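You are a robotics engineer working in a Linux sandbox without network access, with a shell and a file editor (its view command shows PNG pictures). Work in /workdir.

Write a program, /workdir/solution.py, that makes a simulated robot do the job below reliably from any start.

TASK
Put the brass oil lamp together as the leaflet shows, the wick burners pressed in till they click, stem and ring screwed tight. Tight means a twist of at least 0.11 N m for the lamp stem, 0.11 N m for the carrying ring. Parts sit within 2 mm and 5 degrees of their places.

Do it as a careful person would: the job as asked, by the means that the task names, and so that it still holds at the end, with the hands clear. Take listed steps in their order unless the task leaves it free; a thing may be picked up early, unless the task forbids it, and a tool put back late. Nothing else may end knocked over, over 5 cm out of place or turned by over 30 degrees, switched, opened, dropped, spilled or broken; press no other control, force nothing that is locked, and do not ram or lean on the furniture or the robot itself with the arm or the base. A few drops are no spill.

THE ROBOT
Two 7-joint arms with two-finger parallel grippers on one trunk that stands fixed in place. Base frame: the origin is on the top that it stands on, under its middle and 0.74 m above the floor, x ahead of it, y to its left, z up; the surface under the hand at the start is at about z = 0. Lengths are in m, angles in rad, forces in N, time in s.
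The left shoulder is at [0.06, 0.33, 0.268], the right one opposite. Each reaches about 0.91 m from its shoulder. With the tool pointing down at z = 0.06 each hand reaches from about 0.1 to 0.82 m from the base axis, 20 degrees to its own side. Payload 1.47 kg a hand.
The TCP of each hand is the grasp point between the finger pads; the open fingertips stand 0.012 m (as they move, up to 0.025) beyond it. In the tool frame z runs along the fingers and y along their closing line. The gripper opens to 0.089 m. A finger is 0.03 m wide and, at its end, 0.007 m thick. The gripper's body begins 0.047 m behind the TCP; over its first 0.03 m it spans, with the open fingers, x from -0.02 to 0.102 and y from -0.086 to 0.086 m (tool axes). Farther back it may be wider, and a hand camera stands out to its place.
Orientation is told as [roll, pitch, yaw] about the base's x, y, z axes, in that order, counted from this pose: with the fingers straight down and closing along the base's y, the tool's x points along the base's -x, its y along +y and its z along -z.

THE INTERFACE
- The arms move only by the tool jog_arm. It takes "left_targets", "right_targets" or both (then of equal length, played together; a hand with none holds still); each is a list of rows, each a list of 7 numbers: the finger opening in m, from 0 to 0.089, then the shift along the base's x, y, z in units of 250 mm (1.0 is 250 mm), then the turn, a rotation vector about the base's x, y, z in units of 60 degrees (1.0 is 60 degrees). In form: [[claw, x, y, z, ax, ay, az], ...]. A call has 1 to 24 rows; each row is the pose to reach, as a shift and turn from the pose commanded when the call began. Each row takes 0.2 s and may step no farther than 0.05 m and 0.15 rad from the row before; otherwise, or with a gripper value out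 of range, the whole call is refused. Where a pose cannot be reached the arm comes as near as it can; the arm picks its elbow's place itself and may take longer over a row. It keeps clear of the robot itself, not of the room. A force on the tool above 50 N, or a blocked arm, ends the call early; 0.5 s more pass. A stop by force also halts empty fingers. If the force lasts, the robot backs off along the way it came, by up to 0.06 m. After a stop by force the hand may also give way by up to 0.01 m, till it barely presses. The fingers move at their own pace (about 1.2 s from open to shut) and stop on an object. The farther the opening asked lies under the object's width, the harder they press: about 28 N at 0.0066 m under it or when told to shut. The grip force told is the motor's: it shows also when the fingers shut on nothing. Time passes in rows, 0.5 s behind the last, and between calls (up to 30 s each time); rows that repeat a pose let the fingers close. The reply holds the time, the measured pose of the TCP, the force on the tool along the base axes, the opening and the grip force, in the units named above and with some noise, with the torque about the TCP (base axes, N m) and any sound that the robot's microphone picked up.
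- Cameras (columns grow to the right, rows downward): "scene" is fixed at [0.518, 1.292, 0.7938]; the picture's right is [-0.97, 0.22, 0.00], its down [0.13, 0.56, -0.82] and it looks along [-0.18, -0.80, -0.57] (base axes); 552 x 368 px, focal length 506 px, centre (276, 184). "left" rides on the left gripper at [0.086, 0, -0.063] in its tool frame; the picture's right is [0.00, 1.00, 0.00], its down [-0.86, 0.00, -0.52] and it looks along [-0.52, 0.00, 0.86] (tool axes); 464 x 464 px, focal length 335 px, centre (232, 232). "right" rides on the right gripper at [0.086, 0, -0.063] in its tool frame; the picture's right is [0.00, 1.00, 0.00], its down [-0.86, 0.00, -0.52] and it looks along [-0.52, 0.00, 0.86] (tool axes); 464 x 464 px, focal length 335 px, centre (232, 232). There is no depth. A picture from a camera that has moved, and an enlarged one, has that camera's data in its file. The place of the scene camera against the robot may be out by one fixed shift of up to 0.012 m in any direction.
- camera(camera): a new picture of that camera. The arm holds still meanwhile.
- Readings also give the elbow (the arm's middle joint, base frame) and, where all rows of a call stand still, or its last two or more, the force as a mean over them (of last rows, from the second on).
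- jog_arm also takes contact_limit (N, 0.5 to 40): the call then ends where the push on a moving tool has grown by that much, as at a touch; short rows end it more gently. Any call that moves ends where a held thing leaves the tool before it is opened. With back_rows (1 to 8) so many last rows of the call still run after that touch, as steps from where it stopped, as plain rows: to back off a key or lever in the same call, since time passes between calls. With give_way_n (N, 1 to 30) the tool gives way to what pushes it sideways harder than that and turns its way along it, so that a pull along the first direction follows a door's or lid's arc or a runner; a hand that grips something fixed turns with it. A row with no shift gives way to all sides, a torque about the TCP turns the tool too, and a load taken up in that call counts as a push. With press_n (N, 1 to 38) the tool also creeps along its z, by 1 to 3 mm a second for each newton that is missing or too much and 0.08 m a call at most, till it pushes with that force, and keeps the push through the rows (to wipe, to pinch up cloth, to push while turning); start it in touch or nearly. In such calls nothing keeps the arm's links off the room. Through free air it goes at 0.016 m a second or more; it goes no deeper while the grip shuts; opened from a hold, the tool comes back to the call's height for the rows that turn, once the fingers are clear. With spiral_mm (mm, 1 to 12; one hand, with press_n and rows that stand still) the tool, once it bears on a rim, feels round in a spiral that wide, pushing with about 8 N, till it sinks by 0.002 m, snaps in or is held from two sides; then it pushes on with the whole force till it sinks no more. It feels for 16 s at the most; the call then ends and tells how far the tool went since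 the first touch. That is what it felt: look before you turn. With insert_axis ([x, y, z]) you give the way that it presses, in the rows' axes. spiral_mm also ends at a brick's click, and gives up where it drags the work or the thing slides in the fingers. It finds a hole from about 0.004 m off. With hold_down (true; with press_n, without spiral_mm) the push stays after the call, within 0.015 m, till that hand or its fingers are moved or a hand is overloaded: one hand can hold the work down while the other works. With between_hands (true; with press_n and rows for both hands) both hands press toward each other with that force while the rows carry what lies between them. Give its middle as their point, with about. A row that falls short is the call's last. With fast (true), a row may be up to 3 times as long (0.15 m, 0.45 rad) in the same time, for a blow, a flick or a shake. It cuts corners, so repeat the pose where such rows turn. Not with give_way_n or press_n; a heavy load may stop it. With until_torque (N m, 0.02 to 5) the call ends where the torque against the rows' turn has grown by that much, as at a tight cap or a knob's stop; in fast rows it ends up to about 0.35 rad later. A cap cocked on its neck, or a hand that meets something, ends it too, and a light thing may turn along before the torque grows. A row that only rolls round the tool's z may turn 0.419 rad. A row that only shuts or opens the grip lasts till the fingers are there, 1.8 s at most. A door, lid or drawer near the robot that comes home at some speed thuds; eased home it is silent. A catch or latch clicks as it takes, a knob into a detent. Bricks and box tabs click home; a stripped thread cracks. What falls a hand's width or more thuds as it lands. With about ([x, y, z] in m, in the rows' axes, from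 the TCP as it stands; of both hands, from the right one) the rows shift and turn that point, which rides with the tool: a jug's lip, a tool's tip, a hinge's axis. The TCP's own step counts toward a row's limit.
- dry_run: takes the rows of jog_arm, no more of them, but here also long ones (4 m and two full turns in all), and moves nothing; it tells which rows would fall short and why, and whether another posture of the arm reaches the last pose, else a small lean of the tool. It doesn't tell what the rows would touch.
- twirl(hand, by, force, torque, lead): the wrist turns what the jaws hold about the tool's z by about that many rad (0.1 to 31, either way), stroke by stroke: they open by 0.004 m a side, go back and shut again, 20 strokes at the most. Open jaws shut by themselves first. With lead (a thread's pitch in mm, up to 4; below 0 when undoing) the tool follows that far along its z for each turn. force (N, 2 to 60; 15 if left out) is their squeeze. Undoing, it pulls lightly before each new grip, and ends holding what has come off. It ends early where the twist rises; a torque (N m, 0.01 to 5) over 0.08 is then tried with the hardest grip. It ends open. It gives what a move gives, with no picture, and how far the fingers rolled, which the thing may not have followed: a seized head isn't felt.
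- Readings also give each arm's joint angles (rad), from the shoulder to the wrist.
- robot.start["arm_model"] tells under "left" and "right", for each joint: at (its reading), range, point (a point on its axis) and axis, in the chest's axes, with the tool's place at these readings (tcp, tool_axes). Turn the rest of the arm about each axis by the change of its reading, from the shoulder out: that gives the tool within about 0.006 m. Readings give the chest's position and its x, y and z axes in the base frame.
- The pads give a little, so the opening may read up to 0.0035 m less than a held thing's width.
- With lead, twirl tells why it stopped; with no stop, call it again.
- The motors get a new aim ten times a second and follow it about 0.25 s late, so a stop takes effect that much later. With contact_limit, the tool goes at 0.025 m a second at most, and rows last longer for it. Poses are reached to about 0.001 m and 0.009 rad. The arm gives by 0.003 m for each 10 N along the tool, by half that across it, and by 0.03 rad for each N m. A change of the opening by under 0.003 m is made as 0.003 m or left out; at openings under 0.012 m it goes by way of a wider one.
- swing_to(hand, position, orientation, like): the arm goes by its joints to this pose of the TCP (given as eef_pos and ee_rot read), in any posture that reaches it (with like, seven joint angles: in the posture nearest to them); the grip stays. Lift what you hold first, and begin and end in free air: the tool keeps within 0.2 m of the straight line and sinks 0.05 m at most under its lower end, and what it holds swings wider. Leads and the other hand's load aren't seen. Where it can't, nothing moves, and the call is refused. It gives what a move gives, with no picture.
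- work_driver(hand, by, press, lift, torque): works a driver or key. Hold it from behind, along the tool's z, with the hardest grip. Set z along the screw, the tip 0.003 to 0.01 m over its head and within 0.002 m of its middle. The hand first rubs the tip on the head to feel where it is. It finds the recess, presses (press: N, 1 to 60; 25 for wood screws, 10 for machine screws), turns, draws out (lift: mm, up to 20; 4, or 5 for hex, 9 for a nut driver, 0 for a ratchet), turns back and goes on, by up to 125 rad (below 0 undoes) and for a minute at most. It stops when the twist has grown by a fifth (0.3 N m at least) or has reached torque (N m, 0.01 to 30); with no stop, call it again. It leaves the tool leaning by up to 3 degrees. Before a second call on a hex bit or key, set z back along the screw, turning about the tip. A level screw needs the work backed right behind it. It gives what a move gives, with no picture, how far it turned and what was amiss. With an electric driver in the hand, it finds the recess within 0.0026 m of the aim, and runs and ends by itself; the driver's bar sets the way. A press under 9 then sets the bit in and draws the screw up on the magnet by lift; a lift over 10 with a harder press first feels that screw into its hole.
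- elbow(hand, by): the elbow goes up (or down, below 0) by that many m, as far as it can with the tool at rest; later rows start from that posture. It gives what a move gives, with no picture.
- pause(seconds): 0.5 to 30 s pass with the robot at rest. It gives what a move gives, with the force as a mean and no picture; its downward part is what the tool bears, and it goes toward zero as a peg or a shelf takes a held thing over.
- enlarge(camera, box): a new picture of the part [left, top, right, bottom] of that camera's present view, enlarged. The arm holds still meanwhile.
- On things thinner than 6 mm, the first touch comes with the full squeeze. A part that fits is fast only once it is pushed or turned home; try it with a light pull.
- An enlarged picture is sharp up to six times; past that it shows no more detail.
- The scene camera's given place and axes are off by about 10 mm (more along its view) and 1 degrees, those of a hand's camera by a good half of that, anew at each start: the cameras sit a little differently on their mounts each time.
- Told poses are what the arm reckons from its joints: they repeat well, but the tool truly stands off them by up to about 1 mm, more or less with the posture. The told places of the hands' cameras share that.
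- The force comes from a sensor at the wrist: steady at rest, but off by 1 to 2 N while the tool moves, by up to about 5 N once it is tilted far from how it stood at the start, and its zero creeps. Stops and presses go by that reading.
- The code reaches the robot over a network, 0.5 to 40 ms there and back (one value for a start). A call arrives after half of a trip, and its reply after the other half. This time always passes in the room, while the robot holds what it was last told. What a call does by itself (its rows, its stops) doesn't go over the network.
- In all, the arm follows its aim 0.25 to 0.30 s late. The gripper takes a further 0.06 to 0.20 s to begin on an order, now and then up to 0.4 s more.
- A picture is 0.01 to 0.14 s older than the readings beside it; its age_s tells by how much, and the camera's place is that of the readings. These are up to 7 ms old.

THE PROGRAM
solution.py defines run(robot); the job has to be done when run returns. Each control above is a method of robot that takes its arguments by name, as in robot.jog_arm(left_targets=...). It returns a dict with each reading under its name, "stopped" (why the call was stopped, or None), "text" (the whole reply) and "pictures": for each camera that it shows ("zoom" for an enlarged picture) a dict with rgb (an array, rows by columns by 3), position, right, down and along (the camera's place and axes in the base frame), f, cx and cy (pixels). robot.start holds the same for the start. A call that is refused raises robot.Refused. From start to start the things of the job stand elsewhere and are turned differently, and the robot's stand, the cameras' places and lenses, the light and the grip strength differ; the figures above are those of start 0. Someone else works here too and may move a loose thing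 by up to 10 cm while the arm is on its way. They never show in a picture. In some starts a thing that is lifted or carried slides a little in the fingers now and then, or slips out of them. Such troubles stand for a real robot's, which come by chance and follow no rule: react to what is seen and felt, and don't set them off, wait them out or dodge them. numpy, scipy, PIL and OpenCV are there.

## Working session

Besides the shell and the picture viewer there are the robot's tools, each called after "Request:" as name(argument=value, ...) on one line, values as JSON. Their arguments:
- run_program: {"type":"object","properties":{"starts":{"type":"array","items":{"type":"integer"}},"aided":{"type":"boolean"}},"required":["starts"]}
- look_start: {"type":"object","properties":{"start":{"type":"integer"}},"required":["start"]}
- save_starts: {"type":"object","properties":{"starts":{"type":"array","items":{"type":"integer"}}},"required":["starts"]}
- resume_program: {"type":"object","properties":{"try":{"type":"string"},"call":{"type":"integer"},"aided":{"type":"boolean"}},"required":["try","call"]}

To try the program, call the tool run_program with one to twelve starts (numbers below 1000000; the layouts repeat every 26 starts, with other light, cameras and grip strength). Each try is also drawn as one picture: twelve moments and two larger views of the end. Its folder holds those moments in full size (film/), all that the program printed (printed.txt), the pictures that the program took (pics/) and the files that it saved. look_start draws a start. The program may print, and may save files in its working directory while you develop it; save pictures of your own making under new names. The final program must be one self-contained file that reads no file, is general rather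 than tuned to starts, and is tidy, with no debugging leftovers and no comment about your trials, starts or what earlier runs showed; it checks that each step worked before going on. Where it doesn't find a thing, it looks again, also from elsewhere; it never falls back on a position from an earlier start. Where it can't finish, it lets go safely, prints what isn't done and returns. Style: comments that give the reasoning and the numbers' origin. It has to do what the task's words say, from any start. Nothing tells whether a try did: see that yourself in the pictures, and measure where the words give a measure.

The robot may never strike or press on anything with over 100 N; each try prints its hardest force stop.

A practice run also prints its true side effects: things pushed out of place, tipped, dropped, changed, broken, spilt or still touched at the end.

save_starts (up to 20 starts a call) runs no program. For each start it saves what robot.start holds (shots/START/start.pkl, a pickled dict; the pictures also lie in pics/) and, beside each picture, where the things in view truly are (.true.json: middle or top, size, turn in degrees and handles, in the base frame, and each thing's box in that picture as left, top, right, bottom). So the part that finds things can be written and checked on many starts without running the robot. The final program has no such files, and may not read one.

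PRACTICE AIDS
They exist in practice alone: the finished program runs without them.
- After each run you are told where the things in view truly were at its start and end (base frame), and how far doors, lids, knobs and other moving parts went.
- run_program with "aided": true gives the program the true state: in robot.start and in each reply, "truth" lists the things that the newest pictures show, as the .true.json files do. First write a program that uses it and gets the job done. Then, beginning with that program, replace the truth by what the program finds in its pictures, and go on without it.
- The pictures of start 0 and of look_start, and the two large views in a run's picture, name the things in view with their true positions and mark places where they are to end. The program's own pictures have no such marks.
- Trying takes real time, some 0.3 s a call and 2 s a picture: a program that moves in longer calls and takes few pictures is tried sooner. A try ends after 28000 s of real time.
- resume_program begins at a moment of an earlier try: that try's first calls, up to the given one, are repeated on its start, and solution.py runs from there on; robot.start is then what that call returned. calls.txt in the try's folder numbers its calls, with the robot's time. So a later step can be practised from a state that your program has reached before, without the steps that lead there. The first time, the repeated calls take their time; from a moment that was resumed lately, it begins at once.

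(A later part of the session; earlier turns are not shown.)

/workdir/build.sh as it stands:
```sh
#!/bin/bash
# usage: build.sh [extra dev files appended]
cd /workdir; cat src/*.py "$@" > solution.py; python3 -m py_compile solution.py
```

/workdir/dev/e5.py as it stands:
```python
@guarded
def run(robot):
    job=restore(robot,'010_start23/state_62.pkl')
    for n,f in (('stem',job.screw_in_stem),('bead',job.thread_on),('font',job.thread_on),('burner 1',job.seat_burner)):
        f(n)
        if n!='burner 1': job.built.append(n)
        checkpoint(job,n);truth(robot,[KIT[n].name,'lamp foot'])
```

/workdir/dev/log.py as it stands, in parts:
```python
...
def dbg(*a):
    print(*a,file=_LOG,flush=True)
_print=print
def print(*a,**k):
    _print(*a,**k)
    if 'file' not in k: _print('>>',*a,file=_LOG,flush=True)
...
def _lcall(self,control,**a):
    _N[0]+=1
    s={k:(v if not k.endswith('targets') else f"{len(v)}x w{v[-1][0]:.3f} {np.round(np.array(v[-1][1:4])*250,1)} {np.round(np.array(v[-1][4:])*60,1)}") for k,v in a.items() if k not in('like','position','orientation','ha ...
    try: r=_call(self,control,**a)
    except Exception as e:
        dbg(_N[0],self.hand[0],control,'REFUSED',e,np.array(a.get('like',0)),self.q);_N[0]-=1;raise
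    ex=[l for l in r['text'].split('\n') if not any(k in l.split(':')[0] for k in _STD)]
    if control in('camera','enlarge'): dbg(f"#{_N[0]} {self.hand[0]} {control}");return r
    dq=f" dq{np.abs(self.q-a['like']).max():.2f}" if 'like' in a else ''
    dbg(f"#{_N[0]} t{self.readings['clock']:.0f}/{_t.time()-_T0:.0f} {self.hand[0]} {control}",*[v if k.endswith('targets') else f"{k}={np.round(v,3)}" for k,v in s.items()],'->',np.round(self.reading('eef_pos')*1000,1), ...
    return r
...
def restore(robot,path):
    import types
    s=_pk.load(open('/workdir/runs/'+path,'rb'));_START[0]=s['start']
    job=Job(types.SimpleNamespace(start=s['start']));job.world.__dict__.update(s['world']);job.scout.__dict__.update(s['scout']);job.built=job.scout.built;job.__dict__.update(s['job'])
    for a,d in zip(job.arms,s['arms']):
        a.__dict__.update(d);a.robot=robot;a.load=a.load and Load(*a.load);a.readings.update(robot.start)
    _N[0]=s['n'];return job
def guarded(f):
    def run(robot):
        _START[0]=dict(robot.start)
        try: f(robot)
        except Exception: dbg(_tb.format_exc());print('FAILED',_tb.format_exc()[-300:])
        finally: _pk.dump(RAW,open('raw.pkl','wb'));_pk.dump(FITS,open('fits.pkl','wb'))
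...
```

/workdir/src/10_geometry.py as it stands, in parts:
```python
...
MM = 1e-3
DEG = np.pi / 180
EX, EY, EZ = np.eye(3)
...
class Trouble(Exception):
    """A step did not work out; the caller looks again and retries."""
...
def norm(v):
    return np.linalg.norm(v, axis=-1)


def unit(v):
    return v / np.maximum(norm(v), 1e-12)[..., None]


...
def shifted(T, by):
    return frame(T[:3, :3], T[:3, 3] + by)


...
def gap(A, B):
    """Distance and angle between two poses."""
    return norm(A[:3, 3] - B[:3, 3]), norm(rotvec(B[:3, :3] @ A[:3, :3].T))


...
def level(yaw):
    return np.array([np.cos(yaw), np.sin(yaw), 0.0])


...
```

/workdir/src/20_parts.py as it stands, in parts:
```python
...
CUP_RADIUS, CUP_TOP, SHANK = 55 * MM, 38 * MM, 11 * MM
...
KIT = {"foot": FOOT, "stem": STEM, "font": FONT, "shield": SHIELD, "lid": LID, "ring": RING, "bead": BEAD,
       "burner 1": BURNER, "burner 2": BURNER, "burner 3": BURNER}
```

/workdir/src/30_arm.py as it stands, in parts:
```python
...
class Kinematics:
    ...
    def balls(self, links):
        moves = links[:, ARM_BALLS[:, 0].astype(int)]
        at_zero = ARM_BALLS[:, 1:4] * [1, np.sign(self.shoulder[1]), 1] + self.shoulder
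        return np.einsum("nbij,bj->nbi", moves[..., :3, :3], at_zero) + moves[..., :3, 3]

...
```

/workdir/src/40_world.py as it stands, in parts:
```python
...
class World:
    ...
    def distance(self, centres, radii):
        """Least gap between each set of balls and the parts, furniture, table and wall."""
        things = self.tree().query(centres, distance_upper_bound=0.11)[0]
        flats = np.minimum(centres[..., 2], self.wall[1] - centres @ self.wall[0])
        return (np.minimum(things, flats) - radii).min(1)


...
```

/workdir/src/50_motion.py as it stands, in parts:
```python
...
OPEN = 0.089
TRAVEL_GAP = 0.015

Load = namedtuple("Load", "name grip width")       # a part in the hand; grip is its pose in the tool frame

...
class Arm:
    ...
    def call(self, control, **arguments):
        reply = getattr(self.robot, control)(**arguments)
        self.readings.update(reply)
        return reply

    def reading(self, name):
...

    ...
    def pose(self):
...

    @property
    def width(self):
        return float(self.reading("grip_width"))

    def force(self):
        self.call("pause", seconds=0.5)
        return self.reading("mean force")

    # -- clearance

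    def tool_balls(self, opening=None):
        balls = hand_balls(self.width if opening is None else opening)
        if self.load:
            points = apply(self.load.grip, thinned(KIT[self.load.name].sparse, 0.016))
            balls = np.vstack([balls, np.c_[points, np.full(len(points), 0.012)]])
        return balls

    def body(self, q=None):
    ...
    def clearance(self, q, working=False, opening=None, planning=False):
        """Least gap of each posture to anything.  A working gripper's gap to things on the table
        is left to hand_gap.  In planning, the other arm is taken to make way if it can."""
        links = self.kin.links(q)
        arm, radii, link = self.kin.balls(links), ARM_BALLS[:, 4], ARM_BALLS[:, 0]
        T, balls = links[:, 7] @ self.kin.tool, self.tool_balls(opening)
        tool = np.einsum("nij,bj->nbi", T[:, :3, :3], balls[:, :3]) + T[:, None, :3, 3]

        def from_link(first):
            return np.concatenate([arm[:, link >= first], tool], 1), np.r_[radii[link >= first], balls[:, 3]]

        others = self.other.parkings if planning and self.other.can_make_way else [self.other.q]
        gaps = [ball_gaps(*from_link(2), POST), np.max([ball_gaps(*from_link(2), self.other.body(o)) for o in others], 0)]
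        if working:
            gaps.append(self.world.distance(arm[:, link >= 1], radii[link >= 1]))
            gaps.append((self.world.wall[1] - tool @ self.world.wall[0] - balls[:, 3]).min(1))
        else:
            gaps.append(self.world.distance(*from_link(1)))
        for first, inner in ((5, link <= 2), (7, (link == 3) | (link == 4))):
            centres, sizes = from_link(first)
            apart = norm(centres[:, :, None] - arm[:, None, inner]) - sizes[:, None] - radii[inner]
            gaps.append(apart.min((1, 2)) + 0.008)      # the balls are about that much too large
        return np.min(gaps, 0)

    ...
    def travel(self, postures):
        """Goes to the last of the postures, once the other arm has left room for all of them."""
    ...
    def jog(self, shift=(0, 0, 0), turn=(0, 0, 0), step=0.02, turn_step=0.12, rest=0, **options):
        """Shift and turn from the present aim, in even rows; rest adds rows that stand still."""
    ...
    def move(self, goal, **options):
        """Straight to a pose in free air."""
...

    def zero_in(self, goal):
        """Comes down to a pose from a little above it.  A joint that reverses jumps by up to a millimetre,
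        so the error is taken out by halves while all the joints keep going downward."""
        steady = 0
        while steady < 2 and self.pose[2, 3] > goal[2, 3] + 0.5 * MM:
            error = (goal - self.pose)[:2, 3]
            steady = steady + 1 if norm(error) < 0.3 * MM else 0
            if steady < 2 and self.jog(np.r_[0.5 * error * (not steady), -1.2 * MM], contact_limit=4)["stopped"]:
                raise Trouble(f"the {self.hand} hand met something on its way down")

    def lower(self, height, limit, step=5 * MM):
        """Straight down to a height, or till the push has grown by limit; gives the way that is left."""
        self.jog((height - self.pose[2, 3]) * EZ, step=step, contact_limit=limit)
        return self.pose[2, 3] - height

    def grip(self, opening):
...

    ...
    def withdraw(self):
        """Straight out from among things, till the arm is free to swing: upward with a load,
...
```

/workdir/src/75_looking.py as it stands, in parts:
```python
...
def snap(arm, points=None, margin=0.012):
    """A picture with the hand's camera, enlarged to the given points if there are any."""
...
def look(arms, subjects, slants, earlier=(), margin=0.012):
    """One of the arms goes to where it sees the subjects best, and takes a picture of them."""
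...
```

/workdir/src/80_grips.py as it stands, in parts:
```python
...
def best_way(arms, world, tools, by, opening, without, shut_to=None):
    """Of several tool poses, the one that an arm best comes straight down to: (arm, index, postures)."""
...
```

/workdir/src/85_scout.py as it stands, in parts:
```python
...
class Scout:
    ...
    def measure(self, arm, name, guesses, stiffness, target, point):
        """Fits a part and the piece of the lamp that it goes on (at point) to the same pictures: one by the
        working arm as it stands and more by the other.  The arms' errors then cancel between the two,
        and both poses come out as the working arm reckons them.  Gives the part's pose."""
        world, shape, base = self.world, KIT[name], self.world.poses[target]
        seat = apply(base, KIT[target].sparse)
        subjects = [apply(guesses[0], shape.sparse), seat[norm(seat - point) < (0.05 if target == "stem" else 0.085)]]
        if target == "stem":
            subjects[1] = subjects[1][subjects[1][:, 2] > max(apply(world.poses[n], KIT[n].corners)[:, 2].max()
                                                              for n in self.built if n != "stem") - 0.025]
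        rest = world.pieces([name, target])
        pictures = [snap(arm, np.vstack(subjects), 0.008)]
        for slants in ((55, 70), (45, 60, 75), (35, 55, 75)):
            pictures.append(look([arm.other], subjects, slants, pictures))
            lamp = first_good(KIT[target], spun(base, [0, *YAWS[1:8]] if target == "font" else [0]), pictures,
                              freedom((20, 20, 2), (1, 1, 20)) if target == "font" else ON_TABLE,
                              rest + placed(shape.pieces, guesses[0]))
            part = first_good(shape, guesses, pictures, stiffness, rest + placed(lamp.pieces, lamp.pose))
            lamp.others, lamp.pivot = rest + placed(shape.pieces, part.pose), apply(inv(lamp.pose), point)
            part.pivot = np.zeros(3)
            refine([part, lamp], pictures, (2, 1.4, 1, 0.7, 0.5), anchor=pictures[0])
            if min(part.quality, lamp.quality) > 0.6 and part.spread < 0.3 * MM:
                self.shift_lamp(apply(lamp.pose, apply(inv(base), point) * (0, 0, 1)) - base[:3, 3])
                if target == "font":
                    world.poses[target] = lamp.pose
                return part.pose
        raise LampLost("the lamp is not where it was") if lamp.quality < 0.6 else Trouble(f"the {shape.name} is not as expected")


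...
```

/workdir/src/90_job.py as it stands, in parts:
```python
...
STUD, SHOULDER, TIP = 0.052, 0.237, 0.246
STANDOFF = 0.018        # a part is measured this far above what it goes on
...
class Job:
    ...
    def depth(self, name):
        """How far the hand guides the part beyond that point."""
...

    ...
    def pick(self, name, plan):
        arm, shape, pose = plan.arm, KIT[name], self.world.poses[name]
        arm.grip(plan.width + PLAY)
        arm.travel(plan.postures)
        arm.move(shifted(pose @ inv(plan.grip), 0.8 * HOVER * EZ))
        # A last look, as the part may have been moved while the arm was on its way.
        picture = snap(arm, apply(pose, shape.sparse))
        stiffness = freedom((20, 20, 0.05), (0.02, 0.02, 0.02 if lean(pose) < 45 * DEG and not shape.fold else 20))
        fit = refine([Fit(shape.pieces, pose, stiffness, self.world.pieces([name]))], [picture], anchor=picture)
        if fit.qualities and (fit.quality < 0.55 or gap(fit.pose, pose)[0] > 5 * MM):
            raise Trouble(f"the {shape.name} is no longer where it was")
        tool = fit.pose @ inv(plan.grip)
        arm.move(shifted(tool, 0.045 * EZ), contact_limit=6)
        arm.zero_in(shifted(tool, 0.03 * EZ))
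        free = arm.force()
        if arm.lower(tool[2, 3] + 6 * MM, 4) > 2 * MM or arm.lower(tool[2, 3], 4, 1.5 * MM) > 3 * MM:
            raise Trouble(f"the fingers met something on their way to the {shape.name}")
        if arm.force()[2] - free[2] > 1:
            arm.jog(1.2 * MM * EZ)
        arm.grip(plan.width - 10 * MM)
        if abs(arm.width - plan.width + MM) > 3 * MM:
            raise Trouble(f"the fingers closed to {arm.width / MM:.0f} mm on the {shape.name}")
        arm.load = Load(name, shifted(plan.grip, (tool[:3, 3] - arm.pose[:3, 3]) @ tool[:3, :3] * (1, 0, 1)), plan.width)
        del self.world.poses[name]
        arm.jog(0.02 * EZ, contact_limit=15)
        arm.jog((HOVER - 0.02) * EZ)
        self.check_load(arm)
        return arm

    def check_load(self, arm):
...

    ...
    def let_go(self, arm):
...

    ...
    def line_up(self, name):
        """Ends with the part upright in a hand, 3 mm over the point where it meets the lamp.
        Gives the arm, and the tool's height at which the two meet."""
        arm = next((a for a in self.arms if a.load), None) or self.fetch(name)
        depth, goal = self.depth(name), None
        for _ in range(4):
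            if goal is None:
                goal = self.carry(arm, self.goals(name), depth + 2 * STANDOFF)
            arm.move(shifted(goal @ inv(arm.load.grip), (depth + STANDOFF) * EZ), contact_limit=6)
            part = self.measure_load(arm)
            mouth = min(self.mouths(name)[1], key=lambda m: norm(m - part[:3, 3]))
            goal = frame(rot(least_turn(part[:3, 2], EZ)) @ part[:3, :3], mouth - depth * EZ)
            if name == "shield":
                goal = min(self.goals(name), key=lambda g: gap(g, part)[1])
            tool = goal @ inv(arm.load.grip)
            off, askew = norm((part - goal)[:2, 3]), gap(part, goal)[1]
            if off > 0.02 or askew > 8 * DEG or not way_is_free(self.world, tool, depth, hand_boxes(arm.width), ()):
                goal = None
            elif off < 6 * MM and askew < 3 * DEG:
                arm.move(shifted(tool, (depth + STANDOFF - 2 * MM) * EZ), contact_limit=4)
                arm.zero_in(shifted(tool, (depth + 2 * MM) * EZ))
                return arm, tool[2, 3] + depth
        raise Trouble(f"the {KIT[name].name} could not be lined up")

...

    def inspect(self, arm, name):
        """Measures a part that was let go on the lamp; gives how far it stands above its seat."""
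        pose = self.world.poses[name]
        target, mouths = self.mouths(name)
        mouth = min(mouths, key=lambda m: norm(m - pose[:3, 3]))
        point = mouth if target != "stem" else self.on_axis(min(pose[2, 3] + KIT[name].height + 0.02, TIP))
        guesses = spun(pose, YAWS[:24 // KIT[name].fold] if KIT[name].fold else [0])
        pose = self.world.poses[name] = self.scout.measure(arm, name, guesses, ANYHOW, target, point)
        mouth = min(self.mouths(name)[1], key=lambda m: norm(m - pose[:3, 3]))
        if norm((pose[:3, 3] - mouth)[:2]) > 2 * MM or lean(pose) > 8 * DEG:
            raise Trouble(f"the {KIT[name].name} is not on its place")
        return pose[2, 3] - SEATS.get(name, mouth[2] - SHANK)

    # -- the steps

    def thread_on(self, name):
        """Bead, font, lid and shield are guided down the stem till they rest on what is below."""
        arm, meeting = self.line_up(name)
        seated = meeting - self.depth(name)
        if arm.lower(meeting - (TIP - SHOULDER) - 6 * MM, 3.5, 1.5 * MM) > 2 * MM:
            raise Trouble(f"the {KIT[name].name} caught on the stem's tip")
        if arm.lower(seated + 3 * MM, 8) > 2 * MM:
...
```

```bash
cd /workdir && cut -c1-230 runs/013_start23/log.txt | grep -v "swing_to\|enlarge" | sed -n 4,200p
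```

```text
#69 t122/7 l jog_arm 1x w0.022 [ -0.6   0.3 -14.3] [0.1 0.1 0. ] -> [310.2 485.4 257.2] F [ 0.   0.1 -0.1] M [-0.02  0.01  0.  ] w22.1/0N
#71 t123/8 l jog_arm 1x w0.022 [ -0.4  -0.4 -10.2] [0.1 0.  0. ] contact_limit=6 -> [309.3 484.6 247.2] F [0.1 0.2 0.2] M [-0.03  0.02  0.01] w22.1/0N
#72 t125/9 l jog_arm 1x w0.022 [ 0.3  0.2 -1.2] [0. 0. 0.] contact_limit=4 -> [309.6 485.  246.2] F [0.2 0.  0.1] M [0.   0.04 0.01] w22.1/0N
#73 t126/9 l jog_arm 1x w0.022 [ 0.  -0.  -1.2] [0. 0. 0.] contact_limit=4 -> [309.6 484.8 245.4] F [0.2 0.  0.1] M [-0.01  0.04  0.01] w22.1/0N
#74 t126/9 l pause seconds=0.5 -> [309.5 484.8 245.4] F [0.  0.1 0.2] M [-0.02  0.02  0.01] w22.1/0N
#75 t129/11 l jog_arm 8x w0.022 [ -0.   -0.  -37.4] [0. 0. 0.] contact_limit=4 -> [309.4 484.6 208.1] F [-0.1  0.   0.3] M [-0.01 -0.01  0.  ] w22.1/0N
#76 t130/11 l jog_arm 5x w0.022 [-0.  -0.  -6.1] [0. 0. 0.] contact_limit=4 -> [309.4 484.8 201.6] F [0.  0.1 0.4] M [-0.01  0.02  0.01] w22.1/0N
#77 t131/12 l pause seconds=0.5 -> [309.5 484.8 201.9] F [0.  0.  0.3] M [0.   0.02 0.01] w22.1/0N
#78 t133/13 l jog_arm 2x w0.000 [0. 0. 0.] [0. 0. 0.] -> [309.6 484.7 201.8] F [ 0.2 -0.5  0.4] M [-0.06 -0.03  0.01] w7.9/29N
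#79 t134/14 l jog_arm 1x w0.000 [ 0.  0. 20.] [0. 0. 0.] contact_limit=15 -> [309.1 484.3 221.9] F [ 0.1  0.2 -1.5] M [-0.05  0.04  0.02] w7.9/28N
#80 t135/15 l jog_arm 3x w0.000 [ 0.  0. 50.] [0. 0. 0.] -> [308.7 484.4 271.5] F [ 0.  -0.1 -1.7] M [0.   0.02 0.01] w7.9/28N
#84 t144/21 l jog_arm 1x w0.000 [  0.1  -1.2 -18.5] [-0.3 -0.1 -0. ] contact_limit=6 -> [386.  147.4 261.1] F [ 0.   0.1 -1.6] M [-0.02  0.01  0.01] w7.9/28N
  :: first_good F0 lamp foot q1.00 [1. 1.] [386.3 148.9   0. ] lean0.0 yaw0.7 moved [0.7 0.3 0. ] [-0.   0.  -0.1] [0s]
  :: first_good F1 lamp stem q0.95 [0.94 0.95] [387.5 146.7  70.2] lean0.5 yaw-136.1 moved [0.4 0.  0.9] [-0.1 -0.3 -1.3] [0s]
  :: measure [387.7 147.1  69.4] lean0.5 yaw-139.6 lamp [386.4 148.7   0. ] lean0.0 yaw0.8 [1s]
#89 t149/26 l jog_arm 1x w0.000 [ 0.4  0.8 -1.9] [0.1 0.5 0. ] contact_limit=4 -> [386.5 148.6 260.1] F [ 0.1  0.1 -1.6] M [-0.01  0.03  0.  ] w7.9/28N
#90 t150/27 l jog_arm 1x w0.000 [-0.   0.  -1.2] [0. 0. 0.] contact_limit=4 -> [385.7 148.5 258.2] F [ 0.  -0.1 -1.6] M [0.02 0.01 0.  ] w7.9/28N
#91 t150/27 l jog_arm 1x w0.000 [ 0.3  0.1 -1.2] [0. 0. 0.] contact_limit=4 -> [385.8 148.3 257.5] F [-0.2  0.  -1.6] M [-0.01 -0.01  0.  ] w7.9/28N
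#92 t151/28 l jog_arm 1x w0.000 [ 0.2  0.2 -1.2] [0. 0. 0.] contact_limit=4 -> [386.6 149.  255.6] F [ 0.1  0.1 -1.6] M [-0.03  0.02  0.01] w7.9/28N
#93 t152/28 l jog_arm 1x w0.000 [-0.2 -0.1 -1.2] [0. 0. 0.] contact_limit=4 -> [386.  148.3 254.9] F [ 0.   0.  -1.6] M [0.   0.02 0.  ] w7.9/29N
#94 t153/29 l jog_arm 1x w0.000 [ 0.1  0.2 -1.2] [0. 0. 0.] contact_limit=4 -> [386.7 149.  253.3] F [ 0.1  0.  -1.7] M [0.   0.04 0.  ] w7.9/28N
#95 t153/29 l jog_arm 1x w0.000 [-0.2 -0.1 -1.2] [0. 0. 0.] contact_limit=4 -> [385.8 148.1 252.6] F [-0.1  0.2 -1.8] M [-0.03  0.    0.  ] w7.9/28N
#96 t154/30 l jog_arm 1x w0.000 [ 0.2  0.3 -1.2] [0. 0. 0.] contact_limit=4 -> [386.9 149.2 250.7] F [ 0.   0.1 -1.6] M [-0.02  0.01  0.01] w7.9/28N
#97 t155/30 l jog_arm 1x w0.000 [-0.3 -0.2 -1.2] [0. 0. 0.] contact_limit=4 -> [385.9 148.4 250.1] F [-0.1  0.1 -1.5] M [-0.01  0.    0.01] w7.9/28N
#98 t156/31 l jog_arm 1x w0.000 [ 0.2  0.2 -1.2] [0. 0. 0.] contact_limit=4 -> [386.1 148.7 248.5] F [ 0.   0.1 -1.6] M [-0.02  0.01  0.  ] w7.9/28N
#99 t156/31 l jog_arm 1x w0.000 [ 0.   0.  -1.2] [0. 0. 0.] contact_limit=4 -> [386.  148.7 248. ] F [ 0.   0.  -1.7] M [0.   0.01 0.01] w7.9/28N
#100 t159/33 l jog_arm 12x w0.000 [ -0.   -0.  -13.3] [0. 0. 0.] contact_limit=3.5 -> [386.2 148.6 237.2] F [-0.2 -0.3 -2.1] M [ 0.03  0.02 -0.01] w7.9/28N stopped in row 11 (left hand): the force on the tool changed by as much as
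#101 t160/34 l jog_arm 8x w0.000 [0. 0. 0.] [  -0.    -0.  -167.3] press_n=4 until_torque=0.05 -> [386.2 148.7 237.1] F [ 0.  -0.1 -2. ] M [-0.04  0.02  0.02] w7.9/28N stopped in row 3 (left hand): the torque grew by the amount as
#102 t161/35 l jog_arm 2x w0.015 [0. 0. 0.] [0. 0. 0.] -> [386.2 148.7 237.1] F [ 0.1 -0.2  0.3] M [0.01 0.03 0.  ] w15.1/0N
#103 t163/36 l jog_arm 5x w0.015 [ 0.6 -0.2 60. ] [0. 0. 0.] -> [386.7 148.4 297.5] F [ 0.4 -0.1  0. ] M [0.   0.07 0.  ] w15.1/0N
  :: first_good F2 lamp foot q1.00 [1. 1.] [386.  148.7   0. ] lean0.0 yaw0.8 moved [-0.4  0.1  0. ] [-0.   0.  -0.1] [0s]
  :: first_good F3 lamp stem q0.96 [0.96 0.96] [386.4 147.6  45.4] lean0.1 yaw-174.3 moved [ 0.9 -1.3  0. ] [-0.1 -0.2 -8.5] [0s]
  :: first_good F4 lamp foot q0.94 [1.   1.   0.83] [385.6 148.8   0. ] lean0.0 yaw0.7 moved [-0.8  0.1  0. ] [-0.  -0.  -0.1] [0s]
  :: first_good F5 lamp stem q0.94 [0.98 0.97 0.89] [386.1 148.5  44.8] lean0.1 yaw-171.9 moved [ 0.6 -0.5 -0.6] [-0.2 -0.2 -6.1] [0s]
  :: measure [385.8 148.6  44.8] lean0.1 yaw-180.0 lamp [386.  148.6   0. ] lean0.0 yaw0.8 [1s]
  :: inspect 4.8 mm high [1s]
CHECKPOINT stem 111
TRUTH [('lamp foot', [0.386, 0.149, 0.026], 76.0, 0), ('lamp stem', [0.386, 0.149, 0.148], -160.0, 0)]
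  :: recognise bead q0.95 [1.   0.88] [263.6 271.6  -0. ] lean0.0 yaw85.6 [0s]
  :: plan_transfer bead c1.4 l w26 pitch -37>-38 roll -0 [ 8. 20.] [1s]
#120 t182/53 l jog_arm 2x w0.040 [0. 0. 0.] [0. 0. 0.] -> [316.  375.4 408.3] F [-0.1  0.   0.2] M [-0.02  0.    0.  ] w40.4/0N
#125 t192/58 l jog_arm 1x w0.040 [ -0.5   1.4 -12.7] [-0.1 -0.   0. ] -> [264.5 265.6  92.7] F [-0.4 -0.7 -0.5] M [ 0.11 -0.03 -0.04] w40.4/0N
#127 t193/59 l jog_arm 1x w0.040 [ -0.1   0.  -11.3] [-0.  -0.  -0.1] contact_limit=6 -> [264.2 265.9  81.4] F [-0.3 -0.6 -0.4] M [ 0.1  -0.02 -0.03] w40.4/0N
#128 t194/60 l jog_arm 1x w0.040 [ 0.1 -0.1 -1.2] [0. 0. 0.] contact_limit=4 -> [264.8 265.1  80.6] F [-0.3 -0.5 -0.5] M [ 0.09 -0.02 -0.03] w40.4/0N
#129 t194/61 l jog_arm 1x w0.040 [-0.2  0.3 -1.2] [0. 0. 0.] contact_limit=4 -> [264.7 265.3  79.2] F [-0.3 -0.6 -0.5] M [ 0.1  -0.02 -0.04] w40.4/0N
#130 t195/61 l jog_arm 1x w0.040 [-0.2  0.2 -1.2] [0. 0. 0.] contact_limit=4 -> [264.1 266.5  78.1] F [-0.3 -0.6 -0.5] M [ 0.1  -0.01 -0.03] w40.4/0N
#131 t196/62 l jog_arm 1x w0.040 [ 0.1 -0.4 -1.2] [0. 0. 0.] contact_limit=4 -> [264.7 265.4  77.3] F [-0.4 -0.6 -0.5] M [ 0.1  -0.03 -0.04] w40.4/0N
#132 t197/62 l jog_arm 1x w0.040 [-0.2  0.1 -1.2] [0. 0. 0.] contact_limit=4 -> [264.1 266.1  75.7] F [-0.4 -0.7 -0.4] M [ 0.1  -0.03 -0.04] w40.4/0N
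#133 t197/63 l jog_arm 1x w0.040 [ 0.1 -0.2 -1.2] [0. 0. 0.] contact_limit=4 -> [264.3 266.   74.4] F [-0.4 -0.6 -0.4] M [ 0.09 -0.03 -0.04] w40.4/0N
#134 t198/63 l jog_arm 1x w0.040 [ 0.  -0.2 -1.2] [0. 0. 0.] contact_limit=4 -> [264.5 265.9  73. ] F [-0.1 -0.7 -0.5] M [ 0.11  0.   -0.02] w40.4/0N
#135 t199/64 l jog_arm 1x w0.040 [-0.  -0.  -1.2] [0. 0. 0.] contact_limit=4 -> [264.8 265.6  72.4] F [-0.2 -0.6 -0.6] M [ 0.11  0.   -0.03] w40.4/0N
#136 t200/64 l jog_arm 1x w0.040 [-0.2  0.  -1.2] [0. 0. 0.] contact_limit=4 -> [263.9 265.   70.9] F [-0.3 -0.5 -0.7] M [ 0.11 -0.01 -0.04] w40.4/0N
#137 t200/65 l jog_arm 1x w0.040 [ 0.2  0.3 -1.2] [0. 0. 0.] contact_limit=4 -> [264.7 265.8  70. ] F [-0.3 -0.5 -0.5] M [ 0.09 -0.02 -0.04] w40.4/0N
#138 t201/65 l jog_arm 1x w0.040 [-0.2 -0.1 -1.2] [0. 0. 0.] contact_limit=4 -> [264.4 265.7  69. ] F [-0.1 -0.6 -0.6] M [ 0.12  0.   -0.02] w40.4/0N
#139 t202/66 l jog_arm 1x w0.040 [-0.  -0.  -1.2] [0. 0. 0.] contact_limit=4 -> [264.4 265.9  67.7] F [-0.1 -0.7 -0.4] M [ 0.11  0.   -0.02] w40.4/0N
#140 t203/66 l pause seconds=0.5 -> [264.4 265.8  67.8] F [-0.2 -0.5 -0.6] M [ 0.1  -0.01 -0.03] w40.4/0N
#141 t204/67 l jog_arm 6x w0.040 [ -0.   -0.  -25.4] [0. 0. 0.] contact_limit=4 -> [263.8 265.8  41.5] F [-0.3 -0.5 -0.6] M [ 0.11 -0.02 -0.03] w40.4/0N
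#142 t206/68 l jog_arm 4x w0.040 [-0.  -0.  -5.1] [0. 0. 0.] contact_limit=4 -> [264.2 265.7  36.8] F [-0.3 -0.7 -0.4] M [ 0.1  -0.01 -0.04] w40.4/0N
#143 t207/69 l pause seconds=0.5 -> [264.3 265.5  36.8] F [-0.3 -0.7 -0.3] M [ 0.1  -0.02 -0.04] w40.4/0N
#144 t208/70 l jog_arm 2x w0.016 [0. 0. 0.] [0. 0. 0.] -> [264.3 265.5  36.8] F [-0.3 -0.6 -0.2] M [ 0.08 -0.02 -0.03] w26.0/24N
#145 t210/71 l jog_arm 1x w0.016 [ 0.  0. 20.] [0. 0. 0.] contact_limit=15 -> [264.3 265.5  56.7] F [-0.3 -0.4 -0.9] M [ 0.11 -0.01 -0.03] w26.0/24N
#146 t211/72 l jog_arm 3x w0.016 [ 0.  0. 50.] [0. 0. 0.] -> [264.1 266.  106.9] F [-0.1 -0.7 -0.8] M [ 0.12  0.   -0.03] w26.0/24N
#149 t215/77 l jog_arm 1x w0.016 [ -0.6   0.1 -18. ] [ 0.1 -0.2  0. ] contact_limit=6 -> [388.6 143.3 300.4] F [-0.2 -0.6 -0.5] M [ 0.08  0.   -0.04] w26.0/25N
  :: first_good F6 lamp stem q0.96 [0.95 0.97] [385.7 148.8  44.8] lean0.1 yaw-177.2 moved [-0.1  0.3 -0. ] [-0.  -0.   2.7] [0s]
  :: first_good F7 glazed bead q0.67 [0.76 0.51] [385.6 149.7 263.8] lean0.5 yaw103.2 moved [ 0.9 -0.6  1. ] [-10.2  -5.9  -1.8] [1s]
  :: measure [385.4 149.7 263.5] lean0.4 yaw104.9 lamp [386.  149.6  44.8] lean0.1 yaw-180.0 [1s]
#154 t222/84 l jog_arm 1x w0.016 [ 0.8 -0.6 -1.8] [0.5 0.1 0. ] contact_limit=4 -> [389.5 142.4 299.7] F [-0.4 -0.6 -0.6] M [ 0.09 -0.01 -0.06] w26.0/24N
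#155 t222/85 l jog_arm 1x w0.016 [-0.   0.3 -1.2] [0. 0. 0.] contact_limit=4 -> [389.4 142.4 298.5] F [-0.4 -0.7 -0.7] M [ 0.11 -0.01 -0.07] w26.0/24N
#156 t223/85 l jog_arm 1x w0.016 [ 0.   0.3 -1.2] [0. 0. 0.] contact_limit=4 -> [390.1 143.3 296.4] F [-0.4 -0.5 -0.6] M [ 0.07 -0.02 -0.05] w26.0/24N
#157 t224/86 l jog_arm 1x w0.016 [-0.3 -0.2 -1.2] [0. 0. 0.] contact_limit=4 -> [389.3 142.5 296.2] F [-0.3 -0.4 -0.7] M [ 0.06 -0.01 -0.05] w26.0/24N
#158 t224/87 l jog_arm 1x w0.016 [ 0.1  0.2 -1.2] [0. 0. 0.] contact_limit=4 -> [389.2 142.7 294.9] F [-0.2 -0.5 -0.7] M [ 0.08  0.01 -0.04] w26.0/24N
#159 t225/87 l jog_arm 1x w0.016 [ 0.1  0.1 -1.2] [0. 0. 0.] contact_limit=4 -> [390.  143.5 292.9] F [-0.2 -0.7 -0.6] M [ 0.09  0.   -0.04] w26.0/24N
#160 t226/88 l jog_arm 1x w0.016 [-0.3 -0.3 -1.2] [0. 0. 0.] contact_limit=4 -> [389.  142.5 291.6] F [-0.4 -0.7 -0.7] M [ 0.11  0.   -0.06] w26.0/24N
#161 t227/89 l jog_arm 1x w0.016 [ 0.2  0.2 -1.2] [0. 0. 0.] contact_limit=4 -> [389.9 143.4 290.5] F [-0.3 -0.6 -0.7] M [ 0.09  0.   -0.05] w26.0/24N
#162 t227/89 l jog_arm 1x w0.016 [-0.2 -0.2 -1.2] [0. 0. 0.] contact_limit=4 -> [388.9 142.7 289.3] F [-0.4 -0.6 -0.6] M [ 0.08 -0.01 -0.06] w26.0/24N
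#163 t228/90 l jog_arm 1x w0.016 [ 0.3  0.1 -1.2] [0. 0. 0.] contact_limit=4 -> [389.9 143.3 288.1] F [-0.4 -0.6 -0.5] M [ 0.07 -0.02 -0.06] w26.0/24N
#164 t229/90 l jog_arm 1x w0.016 [-0.2 -0.2 -1.2] [0. 0. 0.] contact_limit=4 -> [389.1 142.7 287. ] F [-0.4 -0.5 -0.5] M [ 0.06 -0.03 -0.05] w26.0/24N
#165 t230/91 l jog_arm 1x w0.016 [ 0.2  0.1 -1.2] [0. 0. 0.] contact_limit=4 -> [389.8 143.3 285.8] F [-0.3 -0.5 -0.7] M [ 0.08 -0.01 -0.04] w26.0/24N
#166 t230/92 l jog_arm 1x w0.016 [-0.2 -0.2 -1.2] [0. 0. 0.] contact_limit=4 -> [388.8 142.8 284.5] F [-0.3 -0.5 -0.5] M [ 0.06 -0.01 -0.05] w26.0/24N
#167 t233/94 l jog_arm 12x w0.016 [ -0.   -0.  -16.7] [0. 0. 0.] contact_limit=3.5 -> [389.4 142.6 268.2] F [-0.3 -0.7 -0.7] M [ 0.12  0.   -0.05] w26.0/24N
#168 t239/99 l jog_arm 24x w0.016 [  -0.    -0.  -117.8] [0. 0. 0.] contact_limit=8 -> [389.6 143.  150.4] F [-0.3 -0.7 -0.6] M [ 0.09 -0.02 -0.06] w26.0/24N
#169 t241/101 l jog_arm 5x w0.016 [ -0.   -0.  -24.6] [0. 0. 0.] contact_limit=8 -> [389.2 142.7 128. ] F [-0.6 -0.6  0.3] M [ 0.11  0.   -0.05] w26.0/25N stopped in row 5 (left hand): the force on the tool changed by as much as w
Traceback (most recent call last):
  File "solution.py", line 2068, in run
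    try: f(robot)
         ~^^^^^^^
  File "solution.py", line 2076, in run
    f(n)
    ~^^^
  File "solution.py", line 1950, in thread_on
    raise Trouble(f"the {KIT[name].name} jammed on the stem")
<run_path>.Trouble: the glazed bead jammed on the stem

>> FAILED ):
  File "solution.py", line 2068, in run
    try: f(robot)
         ~^^^^^^^
  File "solution.py", line 2076, in run
    f(n)
    ~^^^
  File "solution.py", line 1950, in thread_on
    raise Trouble(f"the {KIT[name].name} jammed on the stem")
<run_path>.Trouble: the glazed bead jammed on the stem
```

```bash
cd /workdir && cat dev/e2.py | cut -c1-260; grep -h "twirl\|until_torque" runs/00[6-7]*/printed.txt runs/00[6-7]*/log.txt 2>/dev/null | cut -c1-330 | head -20; grep "#101" runs/013_start23/log.txt | cut -c170-
```

```text
def tool_at(p,yaw,pitch,off):
    R=tool_axes(yaw,pitch*DEG);return frame(R,p-R@np.array(off)*MM)
def run(robot):
    world,L,R=setup(robot)
    foot=np.array([0.387,0.148,0])
    world.poses={'stem':frame(p=foot+EZ*.04),'foot':frame(p=foot),'shield':frame(p=[.399,.289,0]),'lid':frame(p=[.174,.182,0])}
    L.grip(0.045);L.jog(EZ*0.08)
    Y=np.arange(12)*30*DEG
    w=goto(L,*[way(tool_at(foot+EZ*0.062,y,-40,(0,0,8)),0.1,0.24) for y in Y[[0,11,1]]])
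    L.move(w[0],exact=True,step=0.01);L.grip(0);L.call('pause',seconds=0.5)
    ab=(foot+EZ*0.062-L.pose[:3,3]).tolist()
    for i in range(4): L.jog(turn=-EZ*3*DEG,turn_step=1*DEG,about=ab,rest=2)
    truth(robot,'lamp stem lamp foot')
    L.jog(-EZ*0.003,rest=2)
    for i in range(6):
        L.jog(turn=-EZ*3*DEG,turn_step=1*DEG,about=ab,rest=2)
        if abs(L.reading('moment')[2])>0.3: break
    truth(robot,'lamp stem lamp foot')
    L.grip(0.045);L.jog(EZ*0.24)
    # bead
    b=np.array([0.263,0.272,0.018])
    w=goto(L,*[way(tool_at(b,y,-38,(2,0,17)),0.08) for y in Y[[8,9]]])
    L.move(w[0],exact=True,step=0.01);L.grip(0);L.call('camera',camera='left');L.jog(EZ*0.27);L.call('pause',seconds=0.5)
    w=goto(L,*[way(tool_at(foot+EZ*0.104,y,-38,(2,0,17)),0.1,0.18) for y in Y])
    L.move(shifted(w[0],EZ*0.166),exact=True);L.call('camera',camera='left')
    truth(robot,'glazed bead lamp stem')
    L.jog(-EZ*0.17,step=0.003,contact_limit=4)
    truth(robot,'glazed bead lamp stem')
    L.grip(0.075);L.jog(EZ*0.2)
    goto(L,*[[frame(tool_axes(y),[0.3,0.55,0.35])] for y in Y])
    # font: arms at -89, 31, 151
    f=np.array([0.316,-0.045,0.016])+0.01375*level(91*DEG+90*DEG)*0
    R.grip(0.075)
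    goto(R,*[[tool_at(f+EZ*.25,y,31,(0,0,0))] for y in Y]);R.call('camera',camera='right')
#26 t102/94 l twirl by=20 force=20 torque=0.16 lead=1.25 -> [386.3 148.  228.5] F [ 0.  -0.1  0.1] M [0.   0.01 0.01] w14.4/0N left_mean force: [0.11, 0.09, 0.02] right_mean force: [-0.01, -0.18, -0.56] fingers rolled: 17.453 strokes: 7
#30 t150/138 l twirl by=20 force=20 torque=0.16 lead=1.25 -> [387.1 148.1 226.5] F [-0.1  0.   0.3] M [-0.01  0.    0.  ] w14.4/0N left_mean force: [-0.07, 0.02, 0.33] right_mean force: [0.04, -0.08, -0.51] fingers rolled: 7.679 strokes: 5 stopped: it turns too hard, or the strokes slip, at about 0.10 N m
#34 t218/193 l twirl by=20 force=20 torque=0.16 lead=1.25 -> [387.  147.9 224.7] F [0.2 0.  0.2] M [-0.01  0.03  0.01] w14.4/0N left_mean force: [0.14, -0.04, 0.2] right_mean force: [0.17, 0.05, -0.55] fingers rolled: 16.109 strokes: 6
topped in row 3 (left hand): the torque grew by the amount asked; the commanded pose is now the measured one
```

```bash
cd /workdir && cat > dev/e6.py <<'EOF'
@guarded
def run(robot):
    job=restore(robot,'010_start23/state_62.pkl')
    for arm in job.arms:
        T0=shifted(arm.pose,0.03*EZ);rng=np.random.default_rng(1)
        side=np.cross(EZ,unit((T0[:3,3]-arm.kin.shoulder)*(1,1,0)))
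        for lat,up in ((0,5),(0,5),(2,5),(2,5),(-2,5),(-2,5)):
            T=shifted(T0,np.r_[rng.normal(0,0.003,2),0]);out=[]
            arm.move(shifted(T,0.016*EZ))
            for h in range(5):
                c=(T-arm.pose)[:3,3]*(1,1,0)*(h>0)
                pts=[c+lat*MM*side+up*MM*EZ]*2+[c+.6*up*MM*EZ,c+.3*up*MM*EZ,c]
                arm.call('jog_arm',**{arm.hand+'_targets':[[arm.asked,*(p/.25).tolist(),0,0,0] for p in pts]})
                out.append(np.round((arm.pose-T)[:2,3]*1e3,1))
            out.append('|')
            for h in range(3):
                arm.jog(-4*MM*EZ,step=1.2*MM,contact_limit=4);out.append(np.round((arm.pose-T)[:2,3]*1e3,1))
            print(arm.hand,lat,*out)
EOF
./build.sh dev/log.py dev/e6.py
```

```text
(no output)
```

Request:
resume_program(try="010_start23", call=62)

```text
start 23: the program ran to its end; ended at 262 s after 108 calls; force stops 0; side effects: none; picture: runs/014_start23/film.png
truly, at the start (base frame, m): lamp foot middle [0.386, 0.149, 0.026], turned 76.0 degrees; glazed bead middle [0.263, 0.272, 0.016], turned -81.0 degrees; oil font middle [0.316, -0.045, 0.041], turned 91.0 degrees; font lid middle [0.174, 0.182, 0.015], turned -72.0 degrees; light shield middle [0.399, 0.289, 0.02], turned -117.0 degrees; lamp stem middle [0.31, 0.485, 0.113], turned -90.0 degrees; wick burner middle [0.178, 0.078, 0.007], turned 55.0 degrees; wick burner middle [0.444, 0.029, 0.007], turned 58.0 degrees; wick burner middle [0.124, -0.091, 0.007], turned -102.0 degrees; carrying ring middle [0.417, -0.082, 0.006], turned -13.0 degrees; leaflet middle [0.601, 0.223, 0.133], turned -94.0 degrees
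truly, at the end (base frame, m): lamp foot middle [0.386, 0.149, 0.026], turned 76.0 degrees; glazed bead middle [0.263, 0.272, 0.016], turned -81.0 degrees; oil font middle [0.316, -0.045, 0.041], turned 91.0 degrees; font lid middle [0.174, 0.182, 0.015], turned -72.0 degrees; light shield middle [0.399, 0.289, 0.02], turned -117.0 degrees; lamp stem middle [0.31, 0.485, 0.113], turned -90.0 degrees; wick burner middle [0.178, 0.078, 0.007], turned 55.0 degrees; wick burner middle [0.444, 0.029, 0.007], turned 58.0 degrees; wick burner middle [0.124, -0.091, 0.007], turned -102.0 degrees; carrying ring middle [0.417, -0.082, 0.006], turned -13.0 degrees; leaflet middle [0.601, 0.223, 0.133], turned -94.0 degrees
left 0 [0.6 0.1] [-0.2 -0.3] [ 0.1 -0.2] [-0.2  0.5] [ 0.6 -0.3] | [ 0.7 -0.3] [ 0.9 -0.2] [0.6 0. ]
left 0 [-0.2  0. ] [-0.1 -0.1] [ 0.  -0.2] [-0.4  0.3] [ 0.4 -0.4] | [0.4 0. ] [0.3 0.2] [0.6 0.1]
left 2 [-0.3 -0.1] [-0. -0.] [ 0.4 -0. ] [-0.3 -0.3] [-0.2 -0.1] | [-0.2 -0.1] [-0.2 -0. ] [-0.1 -0.1]
left 2 [0.3 0.2] [-0.3  0.4] [-0.1 -0. ] [ 0.1 -0.3] [ 0.3 -0.2] | [ 0.4 -0.2] [ 0.7 -0.1] [ 0.6 -0. ]
left -2 [0.2 0. ] [0. 0.] [-0.3 -0.2] [-0.2  0. ] [-0.2 -0.3] | [0.  0.1] [0.4 0.2] [-0.4  0. ]
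left -2 [0.3 0.3] [ 0.2 -0.3] [-0.4  0.6] [ 0.2 -0.5] [ 0.  -0.2] | [-0.1 -0.2] [-0.1 -0.1] [0.1 0.2]
right 0 [-0.1  0.2] [-0.2  0.1] [ 0.1 -0.1] [ 0.1 -0.2] [ 0.1 -0.2] | [ 0.4 -0.3] [ 0.1 -0.3] [0.5 0.1]
right 0 [-0.6 -0.3] [0. 0.] [0. 0.] [-0.2 -0.1] [0.3 0.3] | [0.3 0.5] [0.4 0.8] [0.4 0.9]
right 2 [-0.2 -0.7] [ 0.3 -0.4] [-0.   0.5] [ 0.4 -0. ] [ 0.3 -0.1] | [-0.  -0.3] [ 0.2 -0.2] [-0.6 -0.6]
right 2 [0.1 0.8] [-0.4 -0.6] [ 0.5 -0.1] [ 0.4 -0. ] [-0.8  0.2] | [-1.1  0.3] [-0.8  0.7] [-1.   0.6]
right -2 [0.2 0. ] [ 0.2 -0.2] [0.2 0.1] [ 0.1 -0.1] [ 0.  -0.1] | [-0.4  0.3] [-0.2  0.4] [-0.2  0.5]
right -2 [-0.2 -0.3] [-0.1  0.1] [ 0.1 -0.2] [0.2 0.1] [ 0.2 -0.1] | [-0.1 -0.3] [-0.1  0.2] [-0.2  0.2]
```

```bash
cd /workdir && python3 - <<'EOF'
p='src/50_motion.py';s=open(p).read()
old=s[s.index('    def zero_in(self'):s.index('    def lower(self')]
new='''    def zero_in(self, goal):
        """Nearer than move gets it.  A joint that reverses jumps by up to a millimetre, so the
        sideways error is taken out by halves."""
        self.move(goal, contact_limit=4)
        for _ in range(4):
            error = (goal - self.pose)[:3, 3] * (1, 1, 0)
            if norm(error) > 0.35 * MM:
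                self.jog(error / 2)

'''
s=s.replace(old,new)
s=s.replace('''    # -- clearance
''','''    def twist(self, point):
        """The torque on the tool about the vertical through a point."""
        force = self.force()
        return (self.reading("moment") + np.cross(self.pose[:3, 3] - point, force))[2]

    # -- clearance
''')
s=s.replace('''            gaps.append(self.world.distance(*from_link(1)))
''','''            gaps.append(self.world.distance(*from_link(1)))
            gaps.append((tool[..., 2] - balls[:, 3]).min(1) - LOW_PARTS)
''')
s=s.replace('''TRAVEL_GAP = 0.015
''','''TRAVEL_GAP = 0.015
LOW_PARTS = 0.05        # hands travel above this height, in case a part has been moved under their way
''')
open(p,'w').write(s)

p='src/85_scout.py';s=open(p).read()
s=s.replace('''        pictures = [snap(arm, np.vstack(subjects), 0.008)]
        for slants in ((55, 70), (45, 60, 75), (35, 55, 75)):
            pictures.append(look([arm.other], subjects, slants, pictures))
''','''        pictures = [snap(arm, np.vstack(subjects), 0.008) if arm else look(self.arms, subjects, (45, 60, 75))]
        for slants in ((55, 70), (45, 60, 75), (35, 55, 75)):
            pictures.append(look([arm.other] if arm else self.arms, subjects, slants, pictures))
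''')
s=s.replace("anchor=pictures[0])\n            if min","anchor=arm and pictures[0])\n            if min")
open(p,'w').write(s)

p='src/90_job.py';s=open(p).read()
s=s.replace('''        arm.move(shifted(tool, 0.045 * EZ), contact_limit=6)
        arm.zero_in(shifted(tool, 0.03 * EZ))
''','''        arm.move(shifted(tool, 0.035 * EZ), contact_limit=6)
''')
s=s.replace('''        """Ends with the part upright in a hand, 3 mm over the point where it meets the lamp.
        Gives the arm, and the tool's height at which the two meet."""''','''        """Ends with the part upright in a hand, a little over the point where it meets the lamp.
        Gives the arm, and the tool's pose in which the two meet."""''')
s=s.replace('''                arm.zero_in(shifted(tool, (depth + 2 * MM) * EZ))
                return arm, tool[2, 3] + depth
''','''                return arm, shifted(tool, depth * EZ)
''')
s=s.replace("(depth + STANDOFF - 2 * MM) * EZ","(depth + STANDOFF / 2) * EZ")
s=s.replace("def inspect(self, arm, name):","def inspect(self, name, arm=None):")
s=s[:s.index('    # -- the steps')]+'''    def enter(self, name, least, most):
        """Lowers the part into or over its mate, by between least and most.  Where it bears on the rim
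        instead, it is lifted and tried again all round, by about the servo's error."""
        arm, meeting = self.line_up(name)
        for aside in [0 * EX] + [0.7 * MM * level(a * DEG) for a in (0, 120, 240, 60, 180, 300)]:
            arm.zero_in(shifted(meeting, aside + 2 * MM * EZ))
            left = arm.lower(meeting[2, 3] - most, 3.5, 1.2 * MM)
            self.check_load(arm)
            if left < most - least:
                return arm, meeting[2, 3]
        raise Trouble(f"the {KIT[name].name} did not go in")

    def reach_for(self, name, tools, opening, shut_to=None):
        """Brings an empty hand down to a part on the lamp; tools gives the poses to choose from,
        for the part's pose.  Gives the arm, and how far the part stands above its seat."""
        arm, i, postures = best_way(self.arms, self.world, tools(self.world.poses[name]), 0.05, opening, [name], shut_to)
        arm.grip(opening)
        arm.travel(postures)
        height = self.inspect(name, arm)
        tool = min(tools(self.world.poses[name]), key=lambda T: gap(T, arm.pose)[1])
        arm.zero_in(shifted(tool, 0.025 * EZ))
        if arm.lower(tool[2, 3], 4, 3 * MM) > 2 * MM:
            raise Trouble(f"the fingers met something on their way to the {KIT[name].name}")
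        return arm, height

    # -- the steps

    def thread_on(self, name):
        """Bead, font, lid and shield are guided down the stem till they rest on what is below."""
        arm, meeting = self.enter(name, TIP - SHOULDER + 4 * MM, TIP - SHOULDER + 6 * MM)
        seated = meeting - self.depth(name)
        if arm.lower(seated + 3 * MM, 8) > 2 * MM:
            raise Trouble(f"the {KIT[name].name} jammed on the stem")
        arm.lower(seated - 2 * MM, 2.5, 0.8 * MM)
        self.let_go(arm)
        arm.withdraw()
        if abs(self.inspect(name)) > 2 * MM:
            raise Trouble(f"the {KIT[name].name} does not sit down")

    def screw_in_stem(self, name):
        arm, _ = self.enter(name, 4.5 * MM, 9 * MM)
        for _ in range(3):
            if arm.call("twirl", hand=arm.hand, by=31, force=15, torque=0.06, lead=1.25)["stopped"]:
                break
        self.let_go(arm)
        arm.withdraw()
        if self.inspect(name) > 1.2 * MM:
            raise Trouble("the lamp stem is not screwed down")

    def seat_burner(self, name):
        arm, _ = self.enter(name, 2 * MM, SHANK + MM)

    def screw_on_ring(self, name):
        arm, _ = self.enter(name, 2 * MM, 9 * MM)
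'''
open(p,'w').write(s)
p='dev/log.py';s=open(p).read()
s=s.replace('''    if control in('camera','enlarge'): dbg''','''    ex=[l.replace('the force on the tool changed by as much as was asked','CONTACT').replace('; the commanded pose is now the measured one','') for l in ex]
    if control in('camera','enlarge'): dbg''')
s=s.replace("dbg(_tb.format_exc());print('FAILED',_tb.format_exc()[-300:])","dbg(_tb.format_exc());_print('FAILED',_tb.format_exc()[-200:])")
open(p,'w').write(s)
EOF
cat > lg.sh <<'EOF'
#!/bin/bash
# lg.sh RUN [from] [to]: compact log
cd /workdir; grep -v "swing_to\|enlarge\| camera$\|pause" runs/$1/log.txt | sed -e 's/ jog_arm//; s/contact_limit/cl/; s/\[ \+/[/g; s/ \+/ /g; s/ \]/]/g; s/\[-\?0\. -\?0\. -\?0\.\]/0/g; s/\/[0-9]* \([lr]\) / \1 /; s/stopped in row \([0-9]*\) ([a-z]* hand): the force on the tool changed.*/STOP\1/; s/:: first_good//' | cut -c1-210 | sed -n "${2:-1},${3:-\$}p"
EOF
chmod +x lg.sh; ./build.sh dev/log.py dev/e5.py
```

```text
(no output)
```

Request:
resume_program(try="010_start23", call=62, aided=true)

```text
start 23: the program ran to its end; ended at 302 s after 64 calls; force stops 0; side effects: lamp bead is still touched; picture: runs/015_start23/film.png
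truly, at the start (base frame, m): lamp foot middle [0.386, 0.149, 0.026], turned 76.0 degrees; glazed bead middle [0.263, 0.272, 0.016], turned -81.0 degrees; oil font middle [0.316, -0.045, 0.041], turned 91.0 degrees; font lid middle [0.174, 0.182, 0.015], turned -72.0 degrees; light shield middle [0.399, 0.289, 0.02], turned -117.0 degrees; lamp stem middle [0.31, 0.485, 0.113], turned -90.0 degrees; wick burner middle [0.178, 0.078, 0.007], turned 55.0 degrees; wick burner middle [0.444, 0.029, 0.007], turned 58.0 degrees; wick burner middle [0.124, -0.091, 0.007], turned -102.0 degrees; carrying ring middle [0.417, -0.082, 0.006], turned -13.0 degrees; leaflet middle [0.601, 0.223, 0.133], turned -94.0 degrees
truly, at the end (base frame, m): lamp foot middle [0.386, 0.149, 0.026], turned 76.0 degrees; glazed bead middle [0.388, 0.151, 0.282], turned -50.0 degrees; oil font middle [0.316, -0.045, 0.041], turned 91.0 degrees; font lid middle [0.174, 0.182, 0.015], turned -72.0 degrees; light shield middle [0.399, 0.289, 0.02], turned -117.0 degrees; lamp stem middle [0.386, 0.149, 0.143], turned -119.0 degrees; wick burner middle [0.178, 0.078, 0.007], turned 55.0 degrees; wick burner middle [0.444, 0.029, 0.007], turned 58.0 degrees; wick burner middle [0.124, -0.091, 0.007], turned -102.0 degrees; carrying ring middle [0.417, -0.082, 0.006], turned -13.0 degrees; leaflet middle [0.601, 0.223, 0.133], turned -94.0 degrees
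FAILED e 1745, in measure
    raise LampLost("the lamp is not where it was") if lamp.quality < 0.6 else Trouble(f"the {shape.name} is not as expected")
<run_path>.Trouble: the glazed bead is not as expected
```

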